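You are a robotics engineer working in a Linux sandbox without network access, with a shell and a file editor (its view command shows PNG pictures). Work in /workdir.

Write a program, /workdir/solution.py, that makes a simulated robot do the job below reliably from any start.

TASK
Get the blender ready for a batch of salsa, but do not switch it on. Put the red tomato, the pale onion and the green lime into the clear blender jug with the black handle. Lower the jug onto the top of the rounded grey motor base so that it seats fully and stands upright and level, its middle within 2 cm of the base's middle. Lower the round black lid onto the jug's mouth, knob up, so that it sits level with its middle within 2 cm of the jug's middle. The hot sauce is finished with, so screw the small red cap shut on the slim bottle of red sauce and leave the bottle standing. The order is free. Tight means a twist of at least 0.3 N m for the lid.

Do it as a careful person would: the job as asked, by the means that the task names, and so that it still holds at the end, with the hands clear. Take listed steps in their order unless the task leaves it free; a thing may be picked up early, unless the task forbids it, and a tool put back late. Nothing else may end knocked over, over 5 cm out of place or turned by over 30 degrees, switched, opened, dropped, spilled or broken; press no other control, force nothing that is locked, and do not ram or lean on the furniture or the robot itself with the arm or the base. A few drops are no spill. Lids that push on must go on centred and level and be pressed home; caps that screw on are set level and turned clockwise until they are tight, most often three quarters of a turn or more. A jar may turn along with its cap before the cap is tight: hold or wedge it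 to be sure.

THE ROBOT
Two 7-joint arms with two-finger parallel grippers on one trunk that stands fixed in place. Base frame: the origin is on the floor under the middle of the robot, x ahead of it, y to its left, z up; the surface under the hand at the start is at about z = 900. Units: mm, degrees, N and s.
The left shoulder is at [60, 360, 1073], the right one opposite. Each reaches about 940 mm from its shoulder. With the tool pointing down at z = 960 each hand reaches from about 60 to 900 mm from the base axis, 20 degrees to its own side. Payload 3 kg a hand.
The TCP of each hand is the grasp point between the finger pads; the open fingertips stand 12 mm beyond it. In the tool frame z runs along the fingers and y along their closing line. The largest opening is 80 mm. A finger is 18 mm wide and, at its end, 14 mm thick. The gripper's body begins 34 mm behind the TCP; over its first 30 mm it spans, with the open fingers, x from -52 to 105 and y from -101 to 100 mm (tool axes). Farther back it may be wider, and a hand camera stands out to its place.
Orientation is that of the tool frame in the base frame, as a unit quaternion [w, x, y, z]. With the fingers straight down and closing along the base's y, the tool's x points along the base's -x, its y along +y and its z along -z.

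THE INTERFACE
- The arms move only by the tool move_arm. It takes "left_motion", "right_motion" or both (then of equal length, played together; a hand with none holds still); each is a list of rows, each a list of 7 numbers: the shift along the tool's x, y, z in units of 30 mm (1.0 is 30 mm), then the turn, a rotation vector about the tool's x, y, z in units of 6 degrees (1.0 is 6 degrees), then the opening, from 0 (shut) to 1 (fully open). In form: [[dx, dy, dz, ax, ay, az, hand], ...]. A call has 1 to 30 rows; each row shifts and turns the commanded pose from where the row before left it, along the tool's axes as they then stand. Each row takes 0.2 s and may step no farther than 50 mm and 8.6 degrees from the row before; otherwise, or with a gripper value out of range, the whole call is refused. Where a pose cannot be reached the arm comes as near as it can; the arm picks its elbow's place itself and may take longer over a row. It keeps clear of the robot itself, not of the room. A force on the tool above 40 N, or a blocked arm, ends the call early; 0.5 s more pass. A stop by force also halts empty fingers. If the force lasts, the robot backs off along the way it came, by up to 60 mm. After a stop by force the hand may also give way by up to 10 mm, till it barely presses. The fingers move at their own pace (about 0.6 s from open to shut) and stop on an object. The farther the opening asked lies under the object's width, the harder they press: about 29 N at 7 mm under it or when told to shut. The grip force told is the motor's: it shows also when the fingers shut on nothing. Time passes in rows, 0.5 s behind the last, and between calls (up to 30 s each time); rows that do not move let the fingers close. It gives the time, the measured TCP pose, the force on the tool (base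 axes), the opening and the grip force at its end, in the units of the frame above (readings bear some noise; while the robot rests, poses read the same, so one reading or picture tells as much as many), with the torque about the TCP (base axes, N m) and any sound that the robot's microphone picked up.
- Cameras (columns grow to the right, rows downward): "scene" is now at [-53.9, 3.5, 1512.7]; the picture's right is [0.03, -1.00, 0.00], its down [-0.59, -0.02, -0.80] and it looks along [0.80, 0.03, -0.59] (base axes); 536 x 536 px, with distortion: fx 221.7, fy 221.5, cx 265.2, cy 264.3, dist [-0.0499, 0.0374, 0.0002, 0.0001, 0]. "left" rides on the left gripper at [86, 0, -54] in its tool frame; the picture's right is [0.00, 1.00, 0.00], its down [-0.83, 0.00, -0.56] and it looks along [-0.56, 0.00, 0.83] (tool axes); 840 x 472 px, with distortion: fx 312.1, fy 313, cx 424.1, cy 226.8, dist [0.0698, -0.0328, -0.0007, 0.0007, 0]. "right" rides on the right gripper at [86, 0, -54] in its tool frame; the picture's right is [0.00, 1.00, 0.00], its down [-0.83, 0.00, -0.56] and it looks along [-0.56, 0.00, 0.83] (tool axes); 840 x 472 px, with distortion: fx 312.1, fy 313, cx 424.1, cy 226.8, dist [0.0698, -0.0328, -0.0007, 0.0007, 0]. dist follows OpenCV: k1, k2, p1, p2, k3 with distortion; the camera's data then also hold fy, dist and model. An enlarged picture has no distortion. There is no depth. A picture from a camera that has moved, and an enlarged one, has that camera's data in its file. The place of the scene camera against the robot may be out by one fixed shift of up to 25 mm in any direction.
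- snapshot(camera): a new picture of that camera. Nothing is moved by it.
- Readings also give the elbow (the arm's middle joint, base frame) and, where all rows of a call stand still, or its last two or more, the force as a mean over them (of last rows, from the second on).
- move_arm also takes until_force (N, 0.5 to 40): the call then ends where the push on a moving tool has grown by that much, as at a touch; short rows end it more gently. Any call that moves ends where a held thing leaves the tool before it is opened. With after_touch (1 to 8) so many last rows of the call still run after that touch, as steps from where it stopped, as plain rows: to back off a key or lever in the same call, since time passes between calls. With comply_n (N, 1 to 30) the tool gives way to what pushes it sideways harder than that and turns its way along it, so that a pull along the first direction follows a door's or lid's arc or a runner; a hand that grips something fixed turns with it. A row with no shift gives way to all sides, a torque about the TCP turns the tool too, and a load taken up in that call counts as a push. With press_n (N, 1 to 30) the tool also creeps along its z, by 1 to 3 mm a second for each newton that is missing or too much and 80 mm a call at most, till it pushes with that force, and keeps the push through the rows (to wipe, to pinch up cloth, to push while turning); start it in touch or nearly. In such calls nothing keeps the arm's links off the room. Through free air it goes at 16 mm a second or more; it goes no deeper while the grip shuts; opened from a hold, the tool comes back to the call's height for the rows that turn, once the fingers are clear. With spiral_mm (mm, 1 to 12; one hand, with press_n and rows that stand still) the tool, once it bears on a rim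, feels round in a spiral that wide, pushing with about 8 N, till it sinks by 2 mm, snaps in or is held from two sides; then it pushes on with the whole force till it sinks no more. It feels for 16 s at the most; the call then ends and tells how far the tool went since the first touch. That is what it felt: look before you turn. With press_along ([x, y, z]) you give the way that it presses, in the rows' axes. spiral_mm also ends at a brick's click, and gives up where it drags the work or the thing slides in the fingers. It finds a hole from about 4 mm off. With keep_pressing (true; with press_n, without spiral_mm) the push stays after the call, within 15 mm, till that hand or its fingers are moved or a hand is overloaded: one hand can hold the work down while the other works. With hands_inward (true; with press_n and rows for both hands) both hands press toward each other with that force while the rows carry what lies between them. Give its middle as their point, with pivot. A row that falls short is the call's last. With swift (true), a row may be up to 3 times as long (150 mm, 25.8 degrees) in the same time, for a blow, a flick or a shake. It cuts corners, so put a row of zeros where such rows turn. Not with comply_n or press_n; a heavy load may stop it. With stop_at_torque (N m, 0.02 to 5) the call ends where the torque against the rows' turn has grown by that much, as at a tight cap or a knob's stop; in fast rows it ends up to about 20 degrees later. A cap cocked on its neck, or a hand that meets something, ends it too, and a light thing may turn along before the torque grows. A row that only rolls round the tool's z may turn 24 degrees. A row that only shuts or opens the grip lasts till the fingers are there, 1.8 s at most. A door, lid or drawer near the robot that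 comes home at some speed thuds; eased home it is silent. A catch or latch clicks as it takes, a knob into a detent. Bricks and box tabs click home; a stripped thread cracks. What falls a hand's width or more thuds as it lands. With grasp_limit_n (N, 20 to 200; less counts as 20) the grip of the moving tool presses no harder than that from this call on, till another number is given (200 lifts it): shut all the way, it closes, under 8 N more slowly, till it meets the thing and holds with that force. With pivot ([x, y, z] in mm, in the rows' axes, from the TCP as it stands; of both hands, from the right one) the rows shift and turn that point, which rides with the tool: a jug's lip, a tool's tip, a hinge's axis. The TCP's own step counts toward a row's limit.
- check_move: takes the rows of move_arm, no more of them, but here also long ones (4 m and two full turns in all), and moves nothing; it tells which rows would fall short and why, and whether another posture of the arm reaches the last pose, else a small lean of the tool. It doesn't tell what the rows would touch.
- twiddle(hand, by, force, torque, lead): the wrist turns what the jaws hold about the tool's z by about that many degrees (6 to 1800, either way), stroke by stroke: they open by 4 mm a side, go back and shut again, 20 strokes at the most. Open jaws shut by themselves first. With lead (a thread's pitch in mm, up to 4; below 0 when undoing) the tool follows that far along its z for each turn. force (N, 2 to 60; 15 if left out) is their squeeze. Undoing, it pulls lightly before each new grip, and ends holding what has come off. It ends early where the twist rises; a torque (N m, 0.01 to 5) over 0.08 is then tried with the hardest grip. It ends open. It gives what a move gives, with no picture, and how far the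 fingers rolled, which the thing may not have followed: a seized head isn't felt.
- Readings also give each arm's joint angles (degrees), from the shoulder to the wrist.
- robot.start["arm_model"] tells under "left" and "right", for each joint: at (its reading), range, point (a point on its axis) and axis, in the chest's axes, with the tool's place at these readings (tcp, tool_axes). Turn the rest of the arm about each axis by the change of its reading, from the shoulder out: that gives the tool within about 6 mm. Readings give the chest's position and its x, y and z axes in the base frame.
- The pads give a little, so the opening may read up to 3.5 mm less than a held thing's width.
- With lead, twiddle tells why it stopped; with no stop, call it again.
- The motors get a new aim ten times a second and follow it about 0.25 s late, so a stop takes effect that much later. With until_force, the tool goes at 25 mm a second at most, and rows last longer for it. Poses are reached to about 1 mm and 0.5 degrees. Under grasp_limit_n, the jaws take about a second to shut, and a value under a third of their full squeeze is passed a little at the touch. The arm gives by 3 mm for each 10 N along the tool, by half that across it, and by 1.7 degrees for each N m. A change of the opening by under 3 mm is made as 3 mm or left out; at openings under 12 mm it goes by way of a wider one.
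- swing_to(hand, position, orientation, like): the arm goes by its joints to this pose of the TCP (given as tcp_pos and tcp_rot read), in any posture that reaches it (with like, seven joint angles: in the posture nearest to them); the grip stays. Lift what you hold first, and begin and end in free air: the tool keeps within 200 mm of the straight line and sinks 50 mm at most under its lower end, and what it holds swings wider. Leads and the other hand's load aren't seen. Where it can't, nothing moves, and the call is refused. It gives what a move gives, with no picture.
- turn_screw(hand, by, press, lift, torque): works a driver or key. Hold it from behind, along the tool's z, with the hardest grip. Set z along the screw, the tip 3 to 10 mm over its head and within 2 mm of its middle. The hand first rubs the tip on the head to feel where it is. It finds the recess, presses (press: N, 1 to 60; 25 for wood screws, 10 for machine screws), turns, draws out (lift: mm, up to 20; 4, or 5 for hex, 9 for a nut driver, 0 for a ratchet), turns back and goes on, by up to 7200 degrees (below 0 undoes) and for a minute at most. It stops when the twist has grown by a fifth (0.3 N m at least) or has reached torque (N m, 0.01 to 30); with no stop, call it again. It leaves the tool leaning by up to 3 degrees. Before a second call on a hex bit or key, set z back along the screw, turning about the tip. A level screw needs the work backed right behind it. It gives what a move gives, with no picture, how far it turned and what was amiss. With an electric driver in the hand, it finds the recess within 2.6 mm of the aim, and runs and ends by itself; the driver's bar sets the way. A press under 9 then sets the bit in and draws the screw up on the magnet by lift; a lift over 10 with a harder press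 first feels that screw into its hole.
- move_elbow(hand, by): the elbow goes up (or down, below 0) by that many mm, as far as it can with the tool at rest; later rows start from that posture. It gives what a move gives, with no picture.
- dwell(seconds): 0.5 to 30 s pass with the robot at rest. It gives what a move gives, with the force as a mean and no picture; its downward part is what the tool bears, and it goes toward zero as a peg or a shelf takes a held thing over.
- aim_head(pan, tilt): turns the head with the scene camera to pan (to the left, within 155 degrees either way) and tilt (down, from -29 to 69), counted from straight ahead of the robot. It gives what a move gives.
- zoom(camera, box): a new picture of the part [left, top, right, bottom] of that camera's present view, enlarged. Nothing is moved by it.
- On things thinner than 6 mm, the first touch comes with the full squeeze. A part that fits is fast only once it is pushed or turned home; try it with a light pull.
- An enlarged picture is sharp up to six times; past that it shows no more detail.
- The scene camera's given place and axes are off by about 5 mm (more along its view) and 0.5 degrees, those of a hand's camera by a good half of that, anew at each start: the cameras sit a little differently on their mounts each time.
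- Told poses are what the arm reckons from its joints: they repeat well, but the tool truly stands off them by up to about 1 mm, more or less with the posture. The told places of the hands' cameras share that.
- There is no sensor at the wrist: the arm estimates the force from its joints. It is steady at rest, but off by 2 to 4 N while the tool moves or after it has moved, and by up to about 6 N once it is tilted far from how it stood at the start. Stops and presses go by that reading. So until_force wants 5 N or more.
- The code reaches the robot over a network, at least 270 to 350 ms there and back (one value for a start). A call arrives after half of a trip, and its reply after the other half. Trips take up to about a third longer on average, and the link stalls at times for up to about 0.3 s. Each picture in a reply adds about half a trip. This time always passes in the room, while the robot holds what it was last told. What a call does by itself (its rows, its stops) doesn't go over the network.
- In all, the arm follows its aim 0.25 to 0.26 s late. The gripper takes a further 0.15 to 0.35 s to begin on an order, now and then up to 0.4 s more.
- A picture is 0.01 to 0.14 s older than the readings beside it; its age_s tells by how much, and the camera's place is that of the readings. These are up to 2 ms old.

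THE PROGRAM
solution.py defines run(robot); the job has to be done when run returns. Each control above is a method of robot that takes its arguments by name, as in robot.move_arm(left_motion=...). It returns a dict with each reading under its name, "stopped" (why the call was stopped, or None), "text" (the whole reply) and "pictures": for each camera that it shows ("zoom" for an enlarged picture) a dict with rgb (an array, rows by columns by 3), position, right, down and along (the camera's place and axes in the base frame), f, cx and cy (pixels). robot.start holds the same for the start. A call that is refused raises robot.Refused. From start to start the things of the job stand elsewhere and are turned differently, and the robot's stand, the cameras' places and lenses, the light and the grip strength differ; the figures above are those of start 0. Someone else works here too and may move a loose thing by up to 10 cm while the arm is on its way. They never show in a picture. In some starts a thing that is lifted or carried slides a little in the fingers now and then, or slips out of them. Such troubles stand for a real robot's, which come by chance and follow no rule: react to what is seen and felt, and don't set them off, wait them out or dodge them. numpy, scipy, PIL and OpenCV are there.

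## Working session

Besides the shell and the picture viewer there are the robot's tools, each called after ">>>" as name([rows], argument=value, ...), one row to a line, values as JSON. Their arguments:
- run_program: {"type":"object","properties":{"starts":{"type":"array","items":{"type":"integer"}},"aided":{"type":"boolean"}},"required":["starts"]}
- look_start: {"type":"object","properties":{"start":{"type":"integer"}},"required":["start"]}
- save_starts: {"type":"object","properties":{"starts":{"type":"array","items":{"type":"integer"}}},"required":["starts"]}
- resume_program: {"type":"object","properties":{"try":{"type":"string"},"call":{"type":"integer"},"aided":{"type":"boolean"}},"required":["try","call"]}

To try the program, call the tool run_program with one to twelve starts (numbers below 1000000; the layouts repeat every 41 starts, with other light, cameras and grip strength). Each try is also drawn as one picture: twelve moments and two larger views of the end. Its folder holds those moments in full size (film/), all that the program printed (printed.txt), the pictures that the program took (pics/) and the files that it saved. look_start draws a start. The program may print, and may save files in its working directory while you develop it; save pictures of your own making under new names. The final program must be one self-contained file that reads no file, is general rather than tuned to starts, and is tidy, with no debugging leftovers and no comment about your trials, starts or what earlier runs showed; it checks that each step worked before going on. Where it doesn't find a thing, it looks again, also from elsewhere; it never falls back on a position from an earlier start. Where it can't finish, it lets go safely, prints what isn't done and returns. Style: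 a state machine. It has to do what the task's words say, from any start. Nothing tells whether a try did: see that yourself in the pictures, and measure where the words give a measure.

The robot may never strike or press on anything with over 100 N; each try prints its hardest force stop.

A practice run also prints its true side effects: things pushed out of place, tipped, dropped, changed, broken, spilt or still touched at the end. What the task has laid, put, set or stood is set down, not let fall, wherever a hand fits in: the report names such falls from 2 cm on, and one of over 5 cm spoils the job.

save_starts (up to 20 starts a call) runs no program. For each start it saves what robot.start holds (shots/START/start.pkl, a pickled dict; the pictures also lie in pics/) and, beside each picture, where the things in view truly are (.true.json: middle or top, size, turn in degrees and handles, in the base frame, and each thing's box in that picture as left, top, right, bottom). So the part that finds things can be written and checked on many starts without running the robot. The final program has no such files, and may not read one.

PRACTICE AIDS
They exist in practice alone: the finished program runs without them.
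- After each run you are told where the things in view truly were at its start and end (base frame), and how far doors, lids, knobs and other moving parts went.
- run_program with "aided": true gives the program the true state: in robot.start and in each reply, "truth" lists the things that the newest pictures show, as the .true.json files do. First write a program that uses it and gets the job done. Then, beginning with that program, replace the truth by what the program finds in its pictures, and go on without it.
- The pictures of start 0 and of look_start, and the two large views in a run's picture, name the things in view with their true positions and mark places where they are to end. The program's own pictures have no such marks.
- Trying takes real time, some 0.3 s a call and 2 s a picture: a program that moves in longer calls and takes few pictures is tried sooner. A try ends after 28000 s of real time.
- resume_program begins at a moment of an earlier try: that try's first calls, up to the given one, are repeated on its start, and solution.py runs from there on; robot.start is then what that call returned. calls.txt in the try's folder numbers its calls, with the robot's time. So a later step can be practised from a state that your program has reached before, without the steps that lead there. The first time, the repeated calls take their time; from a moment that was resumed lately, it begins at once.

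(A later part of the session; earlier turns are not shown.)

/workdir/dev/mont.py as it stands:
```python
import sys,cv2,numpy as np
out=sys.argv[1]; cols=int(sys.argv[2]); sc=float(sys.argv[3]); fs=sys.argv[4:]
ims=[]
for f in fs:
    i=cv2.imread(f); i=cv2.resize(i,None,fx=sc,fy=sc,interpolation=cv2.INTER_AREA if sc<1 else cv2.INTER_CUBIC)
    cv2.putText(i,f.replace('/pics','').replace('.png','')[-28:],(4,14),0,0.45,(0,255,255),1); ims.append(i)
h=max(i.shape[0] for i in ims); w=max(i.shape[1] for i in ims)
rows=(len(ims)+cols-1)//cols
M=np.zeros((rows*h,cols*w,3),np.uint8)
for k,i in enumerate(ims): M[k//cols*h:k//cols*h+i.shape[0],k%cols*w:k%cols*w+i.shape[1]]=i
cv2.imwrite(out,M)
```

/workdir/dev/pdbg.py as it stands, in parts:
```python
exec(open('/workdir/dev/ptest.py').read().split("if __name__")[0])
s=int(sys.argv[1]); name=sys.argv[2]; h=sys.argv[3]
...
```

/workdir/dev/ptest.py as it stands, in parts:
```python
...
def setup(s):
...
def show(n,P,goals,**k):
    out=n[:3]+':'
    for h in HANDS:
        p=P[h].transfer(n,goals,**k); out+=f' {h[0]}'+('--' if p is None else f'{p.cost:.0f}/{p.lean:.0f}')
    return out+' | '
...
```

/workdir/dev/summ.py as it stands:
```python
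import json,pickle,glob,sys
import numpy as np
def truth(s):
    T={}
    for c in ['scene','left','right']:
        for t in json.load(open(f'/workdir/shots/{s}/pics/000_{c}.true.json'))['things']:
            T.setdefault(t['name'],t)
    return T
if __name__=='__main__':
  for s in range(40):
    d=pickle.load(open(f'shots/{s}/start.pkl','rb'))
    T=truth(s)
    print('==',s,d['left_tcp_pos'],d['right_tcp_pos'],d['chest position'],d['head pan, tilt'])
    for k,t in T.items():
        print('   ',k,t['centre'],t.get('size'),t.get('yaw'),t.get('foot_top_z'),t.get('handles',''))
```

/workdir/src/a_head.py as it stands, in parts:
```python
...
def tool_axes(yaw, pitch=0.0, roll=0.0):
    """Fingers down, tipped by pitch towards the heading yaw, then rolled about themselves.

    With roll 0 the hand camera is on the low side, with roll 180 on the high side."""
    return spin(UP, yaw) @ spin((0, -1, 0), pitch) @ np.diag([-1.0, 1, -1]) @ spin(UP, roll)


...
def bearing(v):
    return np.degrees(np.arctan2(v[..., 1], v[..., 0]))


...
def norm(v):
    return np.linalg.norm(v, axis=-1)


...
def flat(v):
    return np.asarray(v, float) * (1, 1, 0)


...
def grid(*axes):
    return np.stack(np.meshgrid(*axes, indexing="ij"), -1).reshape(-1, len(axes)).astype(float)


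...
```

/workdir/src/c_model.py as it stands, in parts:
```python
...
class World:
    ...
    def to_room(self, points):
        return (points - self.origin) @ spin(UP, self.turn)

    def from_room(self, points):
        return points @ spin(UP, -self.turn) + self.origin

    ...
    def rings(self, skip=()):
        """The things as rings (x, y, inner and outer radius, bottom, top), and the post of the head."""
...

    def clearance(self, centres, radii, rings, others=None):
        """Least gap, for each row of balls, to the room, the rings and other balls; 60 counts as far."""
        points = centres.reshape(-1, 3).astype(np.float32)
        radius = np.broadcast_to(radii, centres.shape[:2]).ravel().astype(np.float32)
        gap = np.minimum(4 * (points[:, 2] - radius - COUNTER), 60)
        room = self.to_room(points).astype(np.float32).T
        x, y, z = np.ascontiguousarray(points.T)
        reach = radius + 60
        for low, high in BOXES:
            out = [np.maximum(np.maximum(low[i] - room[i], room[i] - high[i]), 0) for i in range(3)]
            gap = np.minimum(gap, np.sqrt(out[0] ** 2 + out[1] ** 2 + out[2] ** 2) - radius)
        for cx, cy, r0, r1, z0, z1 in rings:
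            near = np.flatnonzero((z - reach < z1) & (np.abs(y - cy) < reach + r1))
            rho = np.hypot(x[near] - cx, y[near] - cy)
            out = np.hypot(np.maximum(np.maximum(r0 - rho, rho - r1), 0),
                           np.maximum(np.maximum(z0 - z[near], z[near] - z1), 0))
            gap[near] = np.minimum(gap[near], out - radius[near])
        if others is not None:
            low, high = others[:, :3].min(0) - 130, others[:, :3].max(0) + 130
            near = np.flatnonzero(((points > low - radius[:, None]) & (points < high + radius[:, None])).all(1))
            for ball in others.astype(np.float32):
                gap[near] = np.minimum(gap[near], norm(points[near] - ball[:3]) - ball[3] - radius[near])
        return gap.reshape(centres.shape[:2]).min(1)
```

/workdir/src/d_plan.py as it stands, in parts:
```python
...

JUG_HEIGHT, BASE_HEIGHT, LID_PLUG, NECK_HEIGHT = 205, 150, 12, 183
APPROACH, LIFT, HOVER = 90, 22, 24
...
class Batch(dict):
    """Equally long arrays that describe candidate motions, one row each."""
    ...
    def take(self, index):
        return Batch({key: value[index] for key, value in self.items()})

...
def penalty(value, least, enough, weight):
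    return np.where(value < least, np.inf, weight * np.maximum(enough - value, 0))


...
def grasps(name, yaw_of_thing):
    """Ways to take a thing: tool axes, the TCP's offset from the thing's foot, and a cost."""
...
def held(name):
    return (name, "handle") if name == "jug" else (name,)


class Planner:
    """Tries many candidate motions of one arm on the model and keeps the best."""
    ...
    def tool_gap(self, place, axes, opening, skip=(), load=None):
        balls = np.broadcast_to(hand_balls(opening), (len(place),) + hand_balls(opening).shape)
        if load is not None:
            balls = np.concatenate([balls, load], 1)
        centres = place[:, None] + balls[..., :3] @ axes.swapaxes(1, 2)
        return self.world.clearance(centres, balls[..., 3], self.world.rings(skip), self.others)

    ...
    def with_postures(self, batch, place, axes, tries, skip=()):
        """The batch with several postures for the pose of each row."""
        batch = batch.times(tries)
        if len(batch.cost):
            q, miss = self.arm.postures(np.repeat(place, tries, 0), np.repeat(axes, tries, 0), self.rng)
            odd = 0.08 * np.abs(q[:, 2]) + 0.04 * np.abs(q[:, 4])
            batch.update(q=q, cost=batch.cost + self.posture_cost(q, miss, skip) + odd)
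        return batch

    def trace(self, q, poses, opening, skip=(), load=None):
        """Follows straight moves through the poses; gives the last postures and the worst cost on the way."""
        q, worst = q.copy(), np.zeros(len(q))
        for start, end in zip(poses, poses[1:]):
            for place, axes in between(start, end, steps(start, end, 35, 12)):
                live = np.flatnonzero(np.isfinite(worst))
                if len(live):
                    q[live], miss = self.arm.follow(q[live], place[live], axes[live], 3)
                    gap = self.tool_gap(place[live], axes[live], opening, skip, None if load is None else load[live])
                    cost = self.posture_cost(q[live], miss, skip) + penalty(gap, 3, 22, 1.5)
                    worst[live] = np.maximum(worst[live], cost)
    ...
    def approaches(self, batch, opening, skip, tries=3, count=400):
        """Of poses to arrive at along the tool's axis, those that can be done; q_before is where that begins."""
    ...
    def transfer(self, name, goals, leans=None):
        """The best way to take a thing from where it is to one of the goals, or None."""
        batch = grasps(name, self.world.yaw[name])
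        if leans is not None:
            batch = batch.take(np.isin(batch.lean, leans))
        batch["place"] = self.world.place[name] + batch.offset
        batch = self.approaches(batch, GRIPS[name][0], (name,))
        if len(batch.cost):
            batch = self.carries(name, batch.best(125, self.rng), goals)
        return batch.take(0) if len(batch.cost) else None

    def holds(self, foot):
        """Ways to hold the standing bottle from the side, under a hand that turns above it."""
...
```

```bash
cd /workdir; cut -c1-420 runs/013_start3/printed.txt | tail -32; ls runs/013_start3 runs/013_start3/pics; grep -h -i "twiddle" -A0 runs/011_start4/printed.txt | cut -c1-700
```

```text
ik [ 26.7  -6.1  23.1 120.7 -66.5  17.2  77.8] 0.0 elbow [  82.5  312.2 1395.4]
swing left 21.7 [452.6, -146.5, 1219.8] F [2.8, -3.8, 2.2] T [0.33, 0.14, 0.01] op 79.9 gf 0.1 None []
go left 25.0 [452.3, -146.1, 1020.2] F [2.3, -3.2, 2.3] T [0.47, 0.11, -0.08] op 79.9 gf 0.0 None ["left joints allow a turn about the tool's z of: [330.0, -40.0]"]
[-11.3, 22.0, 67.7, 125.1, -120.3, 36.4, 119.2]
go left 29.9 [506.5, -176.0, 985.1] F [1.7, -4.1, 4.0] T [0.5, 0.09, 0.05] op 79.9 gf 0.0 None ["left joints allow a turn about the tool's z of: [340.0, -40.0]"]
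grip left 32.9 [506.4, -176.2, 985.2] F [1.6, -4.3, 4.1] T [0.55, 0.07, 0.02] op 45.0 gf 23.6 None ["left joints allow a turn about the tool's z of: [340.0, -40.0]"]
   truth hot sauce bottle [[511.0, -178.0, 992.0], 79.0, 0, [900.0, 1083.0]]
go right 36.9 [509.7, -179.0, 1103.1] F [-0.6, 0.2, -0.6] T [-0.02, -0.15, -0.03] op 26.6 gf 23.9 None ["right joints allow a turn about the tool's z of: [230.0, -140.0]"]
   truth lid [[510.0, -180.0, 1097.0], -90.0, 0, [1088.0, 1106.0]]
   truth hot sauce bottle [[511.0, -178.0, 992.0], 79.0, 0, [900.0, 1083.0]]
go right 38.4 [511.0, -177.2, 1103.3] F [-0.9, -0.2, -0.7] T [0.0, -0.14, -0.06] op 26.6 gf 24.5 None ["right joints allow a turn about the tool's z of: [190.0, -140.0]"]
go right 40.9 [510.4, -177.4, 1087.1] F [0.0, 0.0, 0.3] T [-0.18, 0.05, -0.04] op 26.6 gf 24.2 stopped in row 6 (right hand): the force on the tool changed by as much as was asked; the commanded pose now lies on the row's line, as far along as the tool got ["right joints allow a turn about the tool's z of: [190.0, -140.0]", "stopped in row 6 (right hand): the force on the tool changed by as much as was asked; the com
   truth lid [[511.0, -178.0, 1081.0], -90.0, 0, [1072.0, 1090.0]]
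   truth hot sauce bottle [[511.0, -178.0, 992.0], 79.0, 0, [900.0, 1083.0]]
twiddle right 69.1 [509.9, -177.4, 1083.6] F [-0.1, 0.1, -1.4] T [0.01, -0.05, -0.04] op 41.8 gf 0.0 the twist at the wrist rose to the torque asked for ['fingers rolled: 251.0', 'strokes: 4', 'stopped: the twist at the wrist rose to the torque asked for']
 left 69.1 [506.3, -176.2, 985.3] F [2.4, -2.7, 2.7] T [0.34, 0.21, -0.28] op 44.3 gf 22.5 the twist at the wrist rose to the torque asked for ['fingers rolled: 251.0', 'strokes: 4', 'stopped: the twist at the wrist rose to the torque asked for']
   truth lid [[505.0, -176.0, 1078.0], 0.0, 3, [1068.0, 1088.0]]
   truth hot sauce bottle [[510.0, -178.0, 992.0], 75.0, 3, [899.0, 1085.0]]
twiddle right 83.7 [509.3, -176.7, 1083.5] F [0.5, 0.3, -0.6] T [-0.16, -0.04, -0.09] op 41.8 gf 0.1 the twist at the wrist rose to the torque asked for ['fingers rolled: 17.0', 'strokes: 2', 'stopped: the twist at the wrist rose to the torque asked for']
 left 83.7 [506.5, -176.1, 984.9] F [2.5, -3.0, 2.3] T [0.29, 0.22, -0.06] op 44.3 gf 22.7 the twist at the wrist rose to the torque asked for ['fingers rolled: 17.0', 'strokes: 2', 'stopped: the twist at the wrist rose to the torque asked for']
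   truth lid [[509.0, -177.0, 1078.0], -1.0, 1, [1068.0, 1087.0]]
   truth hot sauce bottle [[510.0, -178.0, 992.0], 75.0, 1, [900.0, 1084.0]]
twiddle right 100.7 [508.7, -179.9, 1084.1] F [0.7, 0.0, -0.7] T [-0.05, 0.02, -0.11] op 41.8 gf 0.1 the twist at the wrist rose to the torque asked for ['fingers rolled: 42.0', 'strokes: 2', 'stopped: the twist at the wrist rose to the torque asked for']
 left 100.7 [506.6, -176.2, 984.7] F [2.1, -3.1, 2.2] T [0.26, 0.01, -0.01] op 44.3 gf 22.5 the twist at the wrist rose to the torque asked for ['fingers rolled: 42.0', 'strokes: 2', 'stopped: the twist at the wrist rose to the torque asked for']
   truth lid [[510.0, -179.0, 1078.0], -2.0, 0, [1069.0, 1087.0]]
   truth hot sauce bottle [[510.0, -178.0, 992.0], 75.0, 0, [900.0, 1083.0]]
grip right 102.7 [508.8, -180.0, 1084.0] F [0.6, 0.0, -0.6] T [-0.05, 0.01, -0.11] op 47.9 gf 0.2 None ["right joints allow a turn about the tool's z of: [160.0, -210.0]"]
go right 104.3 [509.8, -179.7, 1200.2] F [0.3, 0.5, -0.9] T [-0.05, 0.1, 0.05] op 47.9 gf 0.1 None ["right joints allow a turn about the tool's z of: [130.0, -210.0]"]
grip left 106.1 [506.5, -176.1, 984.7] F [2.2, -2.9, 1.8] T [0.3, -0.03, 0.05] op 79.9 gf 0.0 None ["left joints allow a turn about the tool's z of: [340.0, -40.0]"]
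go left 107.5 [454.1, -145.7, 1019.8] F [2.5, -3.5, 2.6] T [0.39, 0.21, 0.0] op 79.9 gf 0.1 None ["left joints allow a turn about the tool's z of: [330.0, -40.0]"]
   truth lid [[511.0, -178.0, 1078.0], -2.0, 0, [1069.0, 1087.0]]
   truth hot sauce bottle [[511.0, -178.0, 991.0], 75.0, 0, [900.0, 1083.0]]
runs/013_start3:
calls.txt
film
film.png
pics
printed.txt
solution.py

runs/013_start3/pics:
000_left.json
000_left.png
000_right.json
000_right.png
000_scene.json
000_scene.png
005_right.json
005_right.png
007_right.json
007_right.png
010_right.json
010_right.png
012_right.json
012_right.png
019_left.json
019_left.png
022_left.json
022_left.png
024_left.json
024_left.png
028_right.json
028_right.png
030_zoom.json
030_zoom.png
033_right.json
033_right.png
034_scene.json
034_scene.png
035_zoom.json
035_zoom.png
038_right.json
038_right.png
041_right.json
041_right.png
044_right.json
044_right.png
050_right.json
050_right.png
051_scene.json
051_scene.png
052_zoom.json
052_zoom.png
twiddle right 90.8 [566.2, -118.1, 1096.4] F [0.5, -1.0, 0.6] T [0.08, -0.17, -0.03] op 41.6 gf 0.0 None ['fingers rolled: 720.0', 'strokes: 6']
```

```bash
cd /workdir; python3 - <<'E'
s=open('src/d_plan.py').read()
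s=s.replace("""        return batch.take(0) if len(batch.cost) else None

    def holds""","""        return batch

    def stations(self, foot):
        \"\"\"Postures with the fingers straight down on the cap of a bottle that stands at foot.\"\"\"
        yaw = np.arange(0, 360, 20.0)
        batch = Batch(axes=tool_axes(yaw), place=np.tile(foot + (CAP_SEAT + HOVER) * UP, (len(yaw), 1)), cost=0 * yaw)
        gap = self.tool_gap(batch.place - HOVER * UP, batch.axes, 44, ("bottle", "cap"))
        batch["cost"] = batch.cost + penalty(gap.min(), 6, 20, 1.5)
        batch = batch.best(len(yaw))
        return self.with_postures(batch, batch.place, batch.axes, 2).best(1)

    def holds""")
s=s.replace("JUG_HEIGHT, BASE_HEIGHT, LID_PLUG, NECK_HEIGHT = 205, 150, 12, 183","JUG_HEIGHT, BASE_HEIGHT, LID_PLUG, NECK_HEIGHT, CAP_SEAT = 205, 150, 12, 183, 187")
s=s.replace('"""The best way to take a thing from where it is to one of the goals, or None."""','"""The best ways, if any, to take a thing from where it is to one of the goals."""')
open('src/d_plan.py','w').write(s)
s=open('src/c_model.py').read()
s=s.replace("""    def clearance(self""","""    def free_spots(self, name, radius):
        \"\"\"Places on the counter with room for a thing, and the gap around it at each.\"\"\"
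        room = grid(np.arange(radius + 25, 340, 20), np.arange(radius + 25, 590 - radius, 20), [COUNTER])
        base = self.to_room(self.place["base"])
        on_cord = (room[:, 0] > base[0]) & (np.abs(room[:, 1] - base[1]) < radius + 100)
        spots = self.from_room(room[~on_cord])
        gap = np.full(len(spots), 150.0)
        for x, y, _, outer, _, _ in self.rings(held(name)):
            gap = np.minimum(gap, norm(spots[:, :2] - (x, y)) - outer - radius)
        return spots[gap > 12], gap[gap > 12]

    def clearance(self""")
open('src/c_model.py','w').write(s)
s=open('dev/ptest.py').read()
s=s.replace("('--' if p is None else f'{p.cost:.0f}/{p.lean:.0f}')","('--' if not len(p.cost) else f'{p.cost[0]:.0f}/{p.lean[0]:.0f}')")
open('dev/ptest.py','w').write(s)
E
cat > dev/ptest2.py <<'E'
exec(open('/workdir/dev/ptest.py').read().split("if __name__")[0])
one=lambda p:Batch(foot=np.array([p]),cost=np.zeros(1))
def station(w,P,foot):
    best=(np.inf,None)
    keep=w.place['bottle']; w.place['bottle']=foot
    for h,o in zip(HANDS,HANDS[::-1]):
        st=P[h].stations(foot)
        if len(st.cost):
            ho=Planner(w,P[o].arm,P[h].arm,st.q[0],P[o].rng).holds(foot)
            if len(ho.cost): best=min(best,(st.cost[0]+ho.cost[0],h))
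    w.place['bottle']=keep
    return best
for s in map(int,sys.argv[1:]):
    d,w,P,rest=setup(s); out=f'{s:2d} '
    for order in (1,2):
        t0=time.time()
        if order==2:
            w.place['jug']=w.place['base']+150*UP; w.place['lid']=w.place['jug']+193*UP
            for f in FRUITS: del w.place[f]
        c0,h0=station(w,P,w.place['bottle'])
        spots,gap=w.free_spots('bottle',24)
        pre=np.maximum(80-gap,0)+0.1*norm(flat(spots)-(520,0,0))
        pick=[]
        for i in np.argsort(pre):
            if all(norm(spots[i]-spots[j])>55 for j in pick): pick.append(i)
        R=sorted((*station(w,P,spots[i]),i) for i in pick[:12])
        out+=f'inplace {c0:.0f} {h0} spots '+' '.join(f'{c:.0f}{(h or "-")[0]}' for c,h,i in R[:4])+f' n{sum(np.isfinite(r[0]) for r in R)} '
        good=[r for r in R if np.isfinite(r[0])]
        if good:
            out+=show('bottle',P,Batch(foot=spots[[r[2] for r in good]],cost=np.array([r[0]-good[0][0] for r in good])))
            keep=w.place['bottle']; w.place['bottle']=spots[good[0][2]]
            out+=show('cap',P,one(w.place['bottle']+183*UP),leans=(0,))
            w.place['bottle']=keep
        out+=f'{time.time()-t0:.0f}s || '
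    print(out,flush=True)
E
export OMP_NUM_THREADS=1 OPENBLAS_NUM_THREADS=1; (python3 dev/ptest2.py $(seq 0 2 40) > /tmp/a.txt 2>&1 & python3 dev/ptest2.py $(seq 1 2 40) > /tmp/b.txt 2>&1; wait); cat /tmp/a.txt /tmp/b.txt | sort -n
```

```text
 0 inplace inf None spots 38l 40r 44r inf- n3 bot: l-- r32/-25 | cap: l-- r-- | 3s || inplace inf None spots 7l 21l 27l 28l n11 bot: l-- r42/60 | cap: l-- r-- | 4s || 
 1 inplace inf None spots 66r 98l inf- inf- n2 bot: l-- r29/0 | cap: l-- r-- | 3s || inplace inf None spots 9l 23l 37l 44l n8 bot: l-- r53/60 | cap: l-- r-- | 4s || 
 2 inplace 39 right spots 20l 21l 72r 87r n4 bot: l8/-25 r4/0 | cap: l-- r24/0 | 4s || inplace inf None spots 10r 17l 27l 58r n5 bot: l15/45 r6/0 | cap: l-- r28/0 | 5s || 
 3 inplace 58 left spots 18l 19l 69r 89l n5 bot: l1/0 r2/0 | cap: l-- r44/0 | 7s || inplace 18 left spots 8l 10l 11l 15l n10 bot: l2/0 r2/0 | cap: l-- r-- | 6s || 
 4 inplace 71 left spots 19l 22l 34l 40l n5 bot: l2/0 r2/0 | cap: l-- r24/0 | 5s || inplace inf None spots 9l 12l 15l 18l n11 bot: l2/0 r4/0 | cap: l-- r31/0 | 6s || 
 5 inplace 36 left spots 7l 8l 9l 9l n9 bot: l7/15 r4/0 | cap: l-- r25/0 | 5s || inplace 20 left spots 7l 9l 9l 9l n11 bot: l6/15 r4/0 | cap: l-- r-- | 7s || 
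 6 inplace inf None spots 23l 48l 53r 55l n6 bot: l16/-25 r15/0 | cap: l-- r30/0 | 5s || inplace 23 right spots 7l 7l 9l 9l n10 bot: l11/15 r8/0 | cap: l-- r48/0 | 8s || 
 7 inplace inf None spots 27l 50l 58r 92r n4 bot: l41/45 r27/15 | cap: l-- r-- | 4s || inplace inf None spots 10l 16l 17l 20l n10 bot: l-- r48/60 | cap: l-- r-- | 5s || 
 8 inplace inf None spots 31r 39l 42r 44l n5 bot: l17/45 r11/0 | cap: l-- r62/0 | 5s || inplace inf None spots 6l 7l 7l 7l n12 bot: l15/45 r9/0 | cap: l-- r-- | 6s || 
 9 inplace inf None spots 57l 67l 70l inf- n3 bot: l23/45 r13/0 | cap: l-- r48/0 | 5s || inplace inf None spots 9l 16l 28l 59l n5 bot: l-- r19/-25 | cap: l-- r-- | 5s || 
10 inplace inf None spots 37r 66r inf- inf- n2 bot: l37/60 r21/0 | cap: l-- r28/0 | 4s || inplace inf None spots 7l 12l 14l 16l n6 bot: l-- r17/-25 | cap: l-- r-- | 3s || 
11 inplace inf None spots 13l 14l 18l 25l n8 bot: l6/15 r5/0 | cap: l-- r27/0 | 6s || inplace inf None spots 6l 6l 7l 8l n12 bot: l10/-25 r6/0 | cap: l-- r27/0 | 6s || 
12 inplace inf None spots 20l 37l 73l inf- n3 bot: l8/15 r4/0 | cap: l-- r33/0 | 5s || inplace inf None spots 28l 32l 36l 55l n4 bot: l59/60 r21/-25 | cap: l-- r-- | 4s || 
13 inplace inf None spots 56l 69l 76l inf- n3 bot: l19/-25 r17/0 | cap: l-- r29/0 | 4s || inplace inf None spots 6l 9l 13l 16r n10 bot: l15/30 r11/0 | cap: l-- r58/0 | 6s || 
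14 inplace inf None spots 38l inf- inf- inf- n1 bot: l24/30 r8/0 | cap: l-- r28/0 | 4s || inplace inf None spots 51l inf- inf- inf- n1 bot: l-- r-- | cap: l-- r-- | 3s || 
15 inplace inf None spots 9l 14l 82l inf- n3 bot: l5/15 r2/0 | cap: l-- r24/0 | 4s || inplace 16 right spots 7l 16l 18l 25l n8 bot: l17/30 r9/0 | cap: l-- r41/0 | 6s || 
16 inplace 17 right spots 7l 9l 12l 25l n9 bot: l6/0 r6/0 | cap: l-- r-- | 5s || inplace 25 right spots 7l 10l 12l 12l n11 bot: l8/0 r8/0 | cap: l-- r-- | 6s || 
17 inplace inf None spots 24l 32l 72l 87l n4 bot: l13/0 r14/0 | cap: l-- r-- | 4s || inplace 30 left spots 7l 7l 9l 13l n11 bot: l6/0 r5/0 | cap: l-- r-- | 7s || 
18 inplace 32 right spots 20l 25l 32r 32l n6 bot: l8/-25 r5/0 | cap: l-- r23/0 | 6s || inplace 7 right spots 7l 7l 8l 11l n12 bot: l12/-25 r6/0 | cap: l-- r27/0 | 8s || 
19 inplace 37 left spots 7l 7l 34l 39l n6 bot: l3/15 r0/0 | cap: l-- r54/0 | 5s || inplace 8 left spots 7l 7l 8l 12l n12 bot: l7/15 r5/0 | cap: l-- r44/0 | 8s || 
20 inplace inf None spots 44l 52l 77l inf- n3 bot: l8/0 r3/0 | cap: l-- r-- | 5s || inplace inf None spots 7l 8l 9l 19l n10 bot: l4/0 r4/0 | cap: l-- r-- | 6s || 
21 inplace inf None spots 18l 31l 42l 44l n7 bot: l-- r13/15 | cap: l-- r69/0 | 4s || inplace inf None spots 6l 8l 8l 9l n12 bot: l-- r26/60 | cap: l-- r28/0 | 6s || 
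22 inplace inf None spots 8l 33r 55r 72r n4 bot: l-- r23/-25 | cap: l-- r24/0 | 3s || inplace inf None spots 7l 8l 8l 9l n12 bot: l-- r28/60 | cap: l-- r51/0 | 6s || 
23 inplace inf None spots 35r 40l 45r 51l n5 bot: l9/30 r3/0 | cap: l-- r-- | 5s || inplace 5 right spots 6l 8l 9l 12l n12 bot: l12/15 r9/0 | cap: l-- r-- | 7s || 
24 inplace 41 left spots 22l 24l 39l 77l n4 bot: l3/0 r3/0 | cap: l-- r-- | 4s || inplace 33 left spots 22l 28l 29l 30l n6 bot: l5/0 r2/0 | cap: l-- r53/0 | 8s || 
25 inplace inf None spots 48l 59l inf- inf- n2 bot: l19/15 r13/0 | cap: l-- r30/0 | 5s || inplace inf None spots 13l 19l 31l 51l n5 bot: l42/60 r21/60 | cap: l-- r-- | 7s || 
26 inplace 41 right spots 12l 18l 23l 37l n7 bot: l6/15 r4/0 | cap: l-- r24/0 | 6s || inplace 19 right spots 7l 8l 12l 15l n11 bot: l8/15 r6/0 | cap: l-- r26/0 | 9s || 
27 inplace inf None spots 55l 58l inf- inf- n2 bot: l30/45 r21/0 | cap: l-- r-- | 5s || inplace inf None spots 6l 10l 13l 14l n11 bot: l40/60 r17/-25 | cap: l-- r-- | 6s || 
28 inplace inf None spots 47l inf- inf- inf- n1 bot: l-- r-- | cap: l-- r27/0 | 5s || inplace inf None spots 28l 33l 45l 84l n5 bot: l-- r-- | cap: l-- r-- | 3s || 
29 inplace 45 right spots 42l inf- inf- inf- n1 bot: l21/-25 r17/0 | cap: l-- r28/0 | 7s || inplace inf None spots 21l 29l 37l 62l n5 bot: l49/60 r16/-25 | cap: l-- r-- | 6s || 
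30 inplace inf None spots 19l inf- inf- inf- n1 bot: l29/60 r8/0 | cap: l-- r44/0 | 7s || inplace inf None spots 6l 10l 14l 15l n10 bot: l-- r25/-25 | cap: l-- r107/0 | 6s || 
31 inplace 22 left spots 26l 40l 72l inf- n3 bot: l2/0 r2/0 | cap: l-- r28/0 | 8s || inplace 24 left spots 22l 23l 24l 30l n6 bot: l4/0 r3/0 | cap: l-- r-- | 7s || 
32 inplace 18 left spots 5l 7l 9l 15l n9 bot: l4/0 r8/15 | cap: l-- r-- | 6s || inplace 6 left spots 5l 5l 6l 6l n12 bot: l4/0 r7/15 | cap: l56/0 r-- | 9s || 
33 inplace 87 right spots 8l 8l 13l 22l n9 bot: l7/-25 r4/0 | cap: l-- r26/0 | 8s || inplace 33 right spots 6l 8l 8l 8l n12 bot: l10/15 r8/0 | cap: l-- r28/0 | 9s || 
34 inplace 38 right spots 20l 23r 24l 24l n8 bot: l6/15 r2/0 | cap: l-- r67/0 | 7s || inplace 14 right spots 7l 8l 8l 9l n12 bot: l10/15 r6/0 | cap: l-- r86/0 | 10s || 
35 inplace inf None spots 18l 25r 27l 44r n6 bot: l11/30 r6/0 | cap: l-- r-- | 4s || inplace inf None spots 7l 7l 7l 9l n12 bot: l9/-25 r6/0 | cap: l-- r-- | 9s || 
36 inplace inf None spots 35r 45r 94r inf- n3 bot: l13/-25 r13/0 | cap: l-- r25/0 | 6s || inplace inf None spots 7l 8l 9l 11l n11 bot: l17/45 r13/-25 | cap: l-- r38/0 | 9s || 
37 inplace 40 left spots 8r 35r 39l 39l n8 bot: l11/-25 r5/0 | cap: l-- r-- | 6s || inplace 13 right spots 8l 9l 10l 10l n12 bot: l5/0 r3/0 | cap: l-- r-- | 8s || 
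38 inplace inf None spots 60l inf- inf- inf- n1 bot: l-- r24/15 | cap: l-- r60/0 | 5s || inplace inf None spots 11l 16l 32l 32l n7 bot: l-- r44/60 | cap: l-- r-- | 6s || 
39 inplace 39 right spots 17r 21l 24l 37l n9 bot: l6/-25 r2/0 | cap: l-- r-- | 6s || inplace 14 right spots 6l 6l 7l 7l n12 bot: l9/15 r8/0 | cap: l-- r28/0 | 8s || 
40 inplace inf None spots 31l 44r 56l inf- n3 bot: l4/15 r3/0 | cap: l-- r36/0 | 5s || inplace inf None spots 10l 25r 32l 48l n7 bot: l13/45 r10/-25 | cap: l-- r-- | 5s || 
```

```bash
cd /workdir; cat > dev/ptest3.py <<'E'
exec(open('/workdir/dev/ptest.py').read().split("if __name__")[0])
one=lambda p:Batch(foot=np.array([p]),cost=np.zeros(1))
def fetch(w,P,n):
    out=n[:3]+':'
    for h in HANDS:
        b=grasps(n,0); b['place']=w.place[n]+b.offset
        b=P[h].approaches(b,GRIPS[n][0],(n,))
        out+=f' {h[0]}'+('--   ' if not len(b.cost) else f'{b.cost[0]:2.0f}/{b.lean[0]:.0f}')
    return out+' | '
for s in map(int,sys.argv[1:]):
    d,w,P,rest=setup(s); p=w.place
    out=f'{s:2d} base{w.to_room(p["base"])[:2].round()} bot{w.to_room(p["bottle"])[:2].round()} cap{w.to_room(p["cap"])[:2].round()} ox{w.origin[0]:.0f} d {norm(p["base"]-p["bottle"]):.0f} {norm(p["base"]-p["cap"]):.0f} '
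    keep=p['bottle']
    out+=fetch(w,P,'bottle'); del p['bottle']; out+=fetch(w,P,'cap')+'|| '; p['bottle']=keep
    p['jug']=p['base']+150*UP; p['lid']=p['jug']+193*UP; w.yaw['jug']=bearing(p['base']-p['bottle'])
    for f in FRUITS: del p[f]
    out+=fetch(w,P,'bottle'); del p['bottle']; out+=fetch(w,P,'cap')
    print(out,flush=True)
E
export OMP_NUM_THREADS=1 OPENBLAS_NUM_THREADS=1; (python3 dev/ptest3.py $(seq 0 2 40) > /tmp/a.txt 2>&1 & python3 dev/ptest3.py $(seq 1 2 40) > /tmp/b.txt 2>&1; wait); cat /tmp/a.txt /tmp/b.txt | sort -n | sed 's/bot://g;s/cap://g;s/\. */ /g;s/  */ /g'
```

```text
 0 base[290 197 ] bot[399 53 ] cap[334 49 ] ox416 d 181 154 l-- r 3/15 | l-- r11/-25 | || l-- r 6/-25 | l-- r11/-25 | 
 1 base[254 210 ] bot[231 83 ] cap[334 49 ] ox366 d 129 180 l 3/15 r 0/0 | l-- r 5/-12 | || l12/60 r 5/-25 | l-- r 8/-12 | 
 2 base[227 284 ] bot[240 74 ] cap[334 49 ] ox416 d 210 258 l 4/-25 r 0/0 | l-- r 3/0 | || l 9/45 r 0/0 | l-- r 3/0 | 
 3 base[299 212 ] bot[ 94 171 ] cap[334 49 ] ox416 d 209 167 l 0/0 r 0/0 | l-- r 5/-12 | || l 0/0 r 0/0 | l-- r 9/-12 | 
 4 base[360 242 ] bot[199 180 ] cap[334 49 ] ox366 d 173 195 l 0/0 r 0/0 | l-- r 3/0 | || l 0/0 r 0/0 | l-- r 3/0 | 
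 5 base[294 350 ] bot[164 27 ] cap[334 49 ] ox366 d 348 304 l 2/15 r 0/0 | l11/25 r 3/0 | || l 2/15 r 0/0 | l11/-25 r 3/0 | 
 6 base[388 218 ] bot[191 65 ] cap[334 49 ] ox366 d 249 177 l 3/15 r 0/0 | l-- r 3/0 | || l 2/15 r 0/0 | l-- r 3/0 | 
 7 base[278 192 ] bot[441 79 ] cap[334 49 ] ox366 d 198 154 l11/45 r 3/15 | l-- r11/-25 | || l-- r 6/30 | l-- r12/-25 | 
 8 base[355 207 ] bot[245 42 ] cap[334 49 ] ox466 d 198 159 l 7/45 r 0/0 | l-- r 6/-12 | || l 7/45 r 0/0 | l-- r 5/-12 | 
 9 base[249 192 ] bot[231 34 ] cap[334 49 ] ox366 d 159 166 l 5/30 r 0/0 | l-- r 5/-12 | || l19/60 r 4/-25 | l-- r12/-25 | 
10 base[254 209 ] bot[277 46 ] cap[334 49 ] ox416 d 165 179 l11/60 r 0/0 | l-- r 5/-12 | || l-- r 5/-25 | l-- r 9/-12 | 
11 base[415 229 ] bot[265 180 ] cap[334 49 ] ox366 d 158 197 l 3/15 r 0/0 | l-- r 3/0 | || l 2/15 r 0/0 | l25/40 r 3/0 | 
12 base[221 182 ] bot[198 34 ] cap[334 49 ] ox366 d 150 175 l 2/15 r 0/0 | l-- r 5/-12 | || l12/60 r 5/-25 | l-- r11/-25 | 
13 base[285 241 ] bot[219 66 ] cap[334 49 ] ox416 d 187 198 l 4/-25 r 0/0 | l-- r 3/0 | || l 5/-25 r 0/0 | l-- r 5/0 | 
14 base[226 211 ] bot[274 22 ] cap[334 49 ] ox366 d 195 195 l 5/30 r 0/0 | l-- r 5/12 | || l13/60 r 3/15 | l-- r 9/-12 | 
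15 base[335 243 ] bot[181 58 ] cap[334 49 ] ox366 d 241 194 l 3/15 r 0/0 | l-- r 3/0 | || l 2/15 r 0/0 | l-- r 3/0 | 
16 base[367 168 ] bot[99 52 ] cap[334 49 ] ox366 d 292 123 l 0/0 r 0/0 | l-- r-- | || l 0/0 r 0/0 | l-- r-- | 
17 base[366 186 ] bot[131 186 ] cap[334 49 ] ox366 d 235 141 l 0/0 r 0/0 | l-- r15/-25 | || l 0/0 r 0/0 | l-- r15/-25 | 
18 base[485 273 ] bot[272 48 ] cap[334 49 ] ox366 d 310 270 l 4/-25 r 0/0 | l24/40 r 3/0 | || l 4/-25 r 0/0 | l17/40 r 3/0 | 
19 base[394 214 ] bot[183 81 ] cap[334 49 ] ox416 d 249 176 l 3/15 r 0/0 | l-- r 3/0 | || l 3/15 r 0/0 | l-- r 3/0 | 
20 base[362 170 ] bot[177 172 ] cap[334 49 ] ox316 d 185 124 l 0/0 r 0/0 | l-- r-- | || l 0/0 r 0/0 | l-- r-- | 
21 base[430 203 ] bot[429 51 ] cap[334 49 ] ox366 d 152 181 l-- r 3/15 | l48/40 r 4/0 | || l-- r 5/-25 | l26/40 r 3/0 | 
22 base[296 233 ] bot[442 76 ] cap[334 49 ] ox466 d 214 188 l-- r 5/-25 | l-- r 3/0 | || l-- r 9/30 | l-- r 5/-12 | 
23 base[385 186 ] bot[151 51 ] cap[334 49 ] ox366 d 270 146 l 3/15 r 0/0 | l-- r12/-25 | || l 2/15 r 0/0 | l-- r12/-25 | 
24 base[274 221 ] bot[136 23 ] cap[334 49 ] ox266 d 241 182 l 0/0 r 0/0 | l 5/-12 r 3/0 | || l 2/0 r 0/0 | l18/40 r 4/0 | 
25 base[254 210 ] bot[231 69 ] cap[334 49 ] ox366 d 143 180 l 3/15 r 0/0 | l-- r 5/-12 | || l12/60 r 4/-25 | l-- r 9/-12 | 
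26 base[363 259 ] bot[207 85 ] cap[334 49 ] ox416 d 234 212 l 3/15 r 0/0 | l-- r 3/0 | || l 2/15 r 0/0 | l-- r 3/0 | 
27 base[274 186 ] bot[237 36 ] cap[334 49 ] ox416 d 154 150 l 5/30 r 0/0 | l-- r11/-25 | || l12/60 r 2/0 | l-- r12/-25 | 
28 base[254 210 ] bot[268 89 ] cap[334 49 ] ox366 d 122 180 l 5/-25 r 0/0 | l-- r 5/-12 | || l-- r 9/45 | l-- r 9/-12 | 
29 base[254 209 ] bot[251 24 ] cap[334 49 ] ox366 d 185 179 l 4/-25 r 0/0 | l-- r 5/-12 | || l12/60 r 0/0 | l-- r 8/-12 | 
30 base[338 222 ] bot[406 30 ] cap[334 49 ] ox366 d 204 173 l12/60 r 0/0 | l-- r 5/0 | || l-- r 3/15 | l-- r 5/-12 | 
31 base[254 209 ] bot[ 32 166 ] cap[334 49 ] ox366 d 226 179 l 0/0 r 0/0 | l-- r 5/-12 | || l 0/0 r 0/0 | l-- r 8/-12 | 
32 base[481 116 ] bot[ 56 202 ] cap[334 49 ] ox505 d 434 161 l 0/0 r 3/15 | l 5/-12 r-- | || l 0/0 r 3/15 | l 5/-12 r-- | 
33 base[428 211 ] bot[200 78 ] cap[334 49 ] ox366 d 264 187 l 3/15 r 0/0 | l-- r 3/0 | || l 3/15 r 0/0 | l-- r 3/0 | 
34 base[390 203 ] bot[229 47 ] cap[334 49 ] ox418 d 223 163 l 3/15 r 0/0 | l-- r 5/-12 | || l 2/15 r 0/0 | l-- r 5/-12 | 
35 base[408 173 ] bot[255 61 ] cap[334 49 ] ox417 d 190 145 l 5/-25 r 0/0 | l-- r12/-25 | || l 4/-25 r 0/0 | l-- r11/-25 | 
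36 base[294 250 ] bot[251 80 ] cap[334 49 ] ox416 d 175 205 l 4/-25 r 0/0 | l-- r 3/0 | || l 8/30 r 0/0 | l-- r 3/0 | 
37 base[385 185 ] bot[128 223 ] cap[334 49 ] ox416 d 260 145 l 0/0 r 0/0 | l-- r11/-25 | || l 0/0 r 0/0 | l-- r11/-25 | 
38 base[290 206 ] bot[423 91 ] cap[334 49 ] ox366 d 176 163 l29/45 r 2/15 | l-- r 5/-12 | || l-- r 7/30 | l-- r 9/-12 | 
39 base[418 204 ] bot[172 83 ] cap[334 49 ] ox416 d 274 176 l 3/15 r 0/0 | l-- r 3/0 | || l 2/15 r 0/0 | l-- r 3/0 | 
40 base[222 212 ] bot[208 27 ] cap[334 49 ] ox416 d 186 198 l 3/15 r 0/0 | l-- r 4/0 | || l 9/45 r 0/0 | l-- r 7/-12 | 
```

```bash
cd /workdir; cat > /tmp/t.py <<'E'
exec(open('/workdir/dev/vlib.py').read())
for s in range(41):
    T=truth(s)
    if s==0:
        for k,v in T.items(): print(k,{a:b for a,b in v.items() if a not in('name','box')})
    b=T.get('blender'); print(s,b and (b['yaw'],b['size']),[ (k,(np.array(v['centre'])-b['centre']).round()) for k,v in T.items() if k.startswith('blender') and k not in('blender','blender jug','blender lid')], T['blender jug']['yaw'] if 'blender jug' in T else None, 'lid' in T)
E
python3 /tmp/t.py | cut -c1-330
```

```text
tomato {'centre': [522.0, -209.0, 925.0], 'size': [66.0, 66.0, 50.0], 'yaw': 128.0, 'tilt': 0, 'foot_top_z': [900.0, 950.0]}
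blender jug {'centre': [663.0, 152.0, 1003.0], 'size': [190.0, 136.0, 205.0], 'yaw': -90.0, 'tilt': 0, 'foot_top_z': [900.0, 1105.0], 'handles': [[663.0, 69.0, 1027.0]]}
onion {'centre': [499.0, 9.0, 939.0], 'size': [74.0, 74.0, 78.0], 'yaw': -109.0, 'tilt': 0, 'foot_top_z': [900.0, 978.0]}
lime {'centre': [491.0, -109.0, 923.0], 'size': [59.0, 48.0, 46.0], 'yaw': -28.0, 'tilt': 0, 'foot_top_z': [900.0, 946.0]}
blender {'centre': [706.0, -102.0, 975.0], 'size': [170.0, 170.0, 150.0], 'yaw': -101.0, 'tilt': 0, 'foot_top_z': [900.0, 1050.0]}
blender lid {'centre': [495.0, 204.0, 919.0], 'size': [148.0, 144.0, 39.0], 'yaw': 97.0, 'tilt': 0, 'foot_top_z': [900.0, 939.0], 'handles': [[495.0, 204.0, 933.0]]}
hot sauce bottle {'centre': [815.0, -246.0, 991.0], 'size': [46.0, 46.0, 183.0], 'yaw': 56.0, 'tilt': 0, 'foot_top_z': [900.0, 1083.0]}
microwave time dial {'centre': [483.0, 362.0, 1057.0], 'handles': [[480.0, 362.0, 1057.0]], 'moves': 'turns', 'axis': [1.0, 0.0, 0.0], 'pivot': [494.0, 362.0, 1057.0], 'now': 0.0, 'shut_open': [0.0, 330.0]}
0 (-101.0, [170.0, 170.0, 150.0]) [] -90.0 False
1 (-90.0, [170.0, 170.0, 150.0]) [('blender drive', array([ 0.,  0., 71.])), ('blender speed dial', array([-93.,   0.,  10.]))] -90.0 False
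2 (-172.0, [170.0, 170.0, 150.0]) [('blender drive', array([ 0.,  0., 71.]))] -90.0 False
3 (-78.0, [170.0, 170.0, 150.0]) [('blender drive', array([ 0.,  0., 71.])), ('blender speed dial', array([-91., -20.,  10.]))] -90.0 False
4 (-82.0, [170.0, 170.0, 150.0]) [('blender speed dial', array([-92., -12.,  10.])), ('blender drive', array([ 0.,  0., 71.]))] -90.0 False
5 (-9.0, [170.0, 170.0, 150.0]) [('blender drive', array([ 0.,  0., 71.])), ('blender speed dial', array([-15., -91.,  10.]))] -90.0 False
6 (-169.0, [170.0, 170.0, 150.0]) [('blender drive', array([ 0.,  0., 71.]))] -90.0 False
7 (28.0, [170.0, 170.0, 150.0]) [('blender drive', array([ 0.,  0., 71.])), ('blender speed dial', array([ 44., -82.,  10.]))] -90.0 False
8 (-108.0, [170.0, 170.0, 150.0]) [] -90.0 False
9 (-74.0, [170.0, 170.0, 150.0]) [('blender drive', array([ 0.,  0., 71.])), ('blender speed dial', array([-89., -26.,  10.]))] -90.0 False
10 (-90.0, [170.0, 170.0, 150.0]) [('blender drive', array([ 0.,  0., 71.])), ('blender speed dial', array([-93.,   0.,  10.]))] -90.0 False
11 (-180.0, [170.0, 170.0, 150.0]) [('blender drive', array([ 0.,  0., 71.]))] -90.0 False
12 (3.0, [170.0, 170.0, 150.0]) [('blender drive', array([ 0.,  0., 71.])), ('blender speed dial', array([  5., -92.,  10.]))] -90.0 False
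13 (128.0, [170.0, 170.0, 150.0]) [('blender drive', array([ 0.,  0., 71.]))] -90.0 False
14 (-26.0, [170.0, 170.0, 150.0]) [('blender drive', array([ 0.,  0., 71.])), ('blender speed dial', array([-41., -83.,  10.]))] -90.0 False
15 (29.0, [170.0, 170.0, 150.0]) [] -90.0 False
16 (-178.0, [170.0, 170.0, 150.0]) [] -90.0 False
17 (-167.0, [170.0, 170.0, 150.0]) [] -90.0 False
18 (39.0, [170.0, 170.0, 150.0]) [] -90.0 False
19 (176.0, [170.0, 170.0, 150.0]) [] -90.0 False
20 (-91.0, [170.0, 170.0, 150.0]) [('blender drive', array([ 0.,  0., 71.])), ('blender speed dial', array([-93.,   1.,  10.]))] -90.0 False
21 (-84.0, [170.0, 170.0, 150.0]) [] -90.0 False
22 (22.0, [170.0, 170.0, 150.0]) [] -90.0 False
23 (13.0, [170.0, 170.0, 150.0]) [] -90.0 False
24 (-77.0, [170.0, 170.0, 150.0]) [('blender drive', array([ 0.,  0., 71.])), ('blender speed dial', array([-90., -21.,  10.]))] -90.0 True
25 (-90.0, [170.0, 170.0, 150.0]) [('blender drive', array([ 0.,  0., 71.]))] -90.0 False
26 (23.0, [170.0, 170.0, 150.0]) [] -90.0 False
27 (-83.0, [170.0, 170.0, 150.0]) [('blender drive', array([ 0.,  0., 71.])), ('blender speed dial', array([-92., -12.,  10.]))] -90.0 False
28 (-90.0, [170.0, 170.0, 150.0]) [('blender drive', array([ 0.,  0., 71.])), ('blender speed dial', array([-93.,   0.,  10.]))] -90.0 False
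29 (-90.0, [170.0, 170.0, 150.0]) [('blender drive', array([ 0.,  0., 71.])), ('blender speed dial', array([-93.,   0.,  10.]))] -90.0 False
30 (-138.0, [170.0, 170.0, 150.0]) [('blender drive', array([ 0.,  0., 71.]))] -90.0 False
31 (-90.0, [170.0, 170.0, 150.0]) [('blender drive', array([ 0.,  0., 71.])), ('blender speed dial', array([-93.,   0.,  10.]))] -90.0 False
32 (125.0, [170.0, 170.0, 150.0]) [] -45.0 False
33 (95.0, [170.0, 170.0, 150.0]) [] -90.0 False
34 (11.0, [170.0, 170.0, 150.0]) [] -90.0 False
35 (-5.0, [170.0, 170.0, 150.0]) [] -90.0 False
36 (-8.0, [170.0, 170.0, 150.0]) [('blender drive', array([ 0.,  0., 71.])), ('blender speed dial', array([-14., -92.,  10.]))] -90.0 False
37 (-12.0, [170.0, 170.0, 150.0]) [] -90.0 False
38 (-7.0, [170.0, 170.0, 150.0]) [('blender drive', array([ 0.,  0., 71.])), ('blender speed dial', array([-12., -92.,  10.]))] -90.0 False
39 (-11.0, [170.0, 170.0, 150.0]) [] -90.0 False
40 (-80.0, [170.0, 170.0, 150.0]) [('blender drive', array([ 0.,  0., 71.])), ('blender speed dial', array([-91., -16.,  10.]))] -90.0 False
```

```bash
cd /workdir; cat dev/vtest3.py; cat runs/015_start0/calls.txt | tail -42 | cut -c1-110; ls runs/015_start0/pics | grep png | tr '\n' ' '; grep truth runs/015_start0/printed.txt
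```

```text
exec(open('/workdir/dev/vlib.py').read())
ims=[]
for run,pic,n,p,yaw in [('013_start3','019_left','bottle',(510,-179,900),0),('013_start3','028_right','bottle',(511,-178,900),0),('011_start4','024_right','bottle',(565,-119,900),0),
   ('012_start0','086_right','lid',(495,204,900),0),('012_start0','030_right','lid',(495,204,900),0),('012_start0','030_right','onion',(499,9,900),0),('012_start0','067_right','tomato',(522,-209,900),0),('012_start0','049_right','lime',(491,-109,900),-28),
   ('013_start3','007_right','cap',(750,-300,900),0),('013_start3','010_right','cap',(750,-300,900),0),('014_start13',None,'jug',(912,62,900),-90),('012_start0','043_right','jug',(706,-100,1050),-89)]:
    if pic is None:
        import glob; pic=sorted(glob.glob(f'/workdir/runs/{run}/pics/*left.png'))[1].split('/')[-1][:-4]
    v=run_view(run,pic); p=np.array(p,float); f,y,sc=refine([v],n,p,yaw,15); print(n,f-p,round(y),round(sc,2))
    parts=SHAPES[n]+([('dim',1,turned((68,205)))] if n=='jug' else [])
    ims.append(overlay(v,n,p,yaw,parts=parts))
sheet(ims)
81 137.4 s zoom
82 140.8 s move_arm
83 141.1 s snapshot
84 143.3 s move_arm
85 144.7 s move_arm
86 145.1 s snapshot
87 147.8 s move_arm
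88 150.9 s move_arm
89 153.1 s move_arm
90 154.4 s move_arm
91 154.7 s snapshot
92 157.0 s move_arm
93 158.0 s move_arm
94 160.2 s move_arm
95 160.4 s snapshot
96 163.2 s move_arm
97 163.6 s snapshot
98 166.9 s move_arm
99 170.7 s move_arm
100 170.9 s snapshot
101 171.4 s snapshot
102 171.9 s snapshot
103 172.4 s zoom
104 173.6 s move_arm
105 175.6 s move_arm
106 175.9 s snapshot
107 177.3 s move_arm
108 179.5 s move_arm
109 179.8 s snapshot
110 181.2 s move_arm
111 182.8 s move_arm
112 183.2 s snapshot
113 184.3 s move_arm
114 185.8 s move_arm
115 186.2 s snapshot
116 188.1 s move_arm
117 189.3 s move_arm
118 189.7 s snapshot
119 192.4 s move_arm
120 192.8 s snapshot
121 193.2 s snapshot
122 193.7 s zoom
116_right.png 120_right.png 123_scene.png 126_right.png 127_scene.png 128_scene.png 129_zoom.png 132_scene.png 135_scene.png 138_scene.png 141_scene.png 144_right.png 146_scene.png 147_scene.png 148_zoom.png    truth blender lid [[479.0, 100.0, 1079.0], 102.0, 0, [1059.0, 1098.0]]
   truth blender lid [[705.0, -102.0, 1299.0], 82.0, 0, [1279.0, 1319.0]]
   truth blender jug [[706.0, -125.0, 1153.0], -89.0, 0, [1050.0, 1255.0]]
   truth blender lid [[706.0, -99.0, 1262.0], 82.0, 0, [1243.0, 1282.0]]
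   truth blender jug [[706.0, -125.0, 1153.0], -88.0, 0, [1050.0, 1255.0]]
   truth blender lid [[706.0, -98.0, 1262.0], 82.0, 0, [1243.0, 1282.0]]
   truth blender jug [[706.0, -125.0, 1153.0], -89.0, 0, [1050.0, 1255.0]]
   truth blender lid [[706.0, -93.0, 1275.0], 82.0, 0, [1255.0, 1295.0]]
   truth blender jug [[706.0, -125.0, 1153.0], -89.0, 0, [1050.0, 1255.0]]
   truth blender lid [[706.0, -90.0, 1275.0], 82.0, 0, [1255.0, 1295.0]]
   truth blender jug [[706.0, -125.0, 1153.0], -89.0, 0, [1050.0, 1255.0]]
   truth blender lid [[705.0, -91.0, 1269.0], 83.0, 9, [1237.0, 1302.0]]
   truth blender jug [[706.0, -125.0, 1153.0], -88.0, 0, [1050.0, 1255.0]]
```

```bash
cd /workdir; python3 dev/mont.py v/a.png 2 0.9 runs/012_start0/pics/086_right.png runs/015_start0/pics/116_right.png runs/015_start0/pics/120_right.png runs/015_start0/pics/126_right.png runs/015_start0/pics/144_right.png runs/015_start0/pics/129_zoom.png
```

```text
(no output)
```

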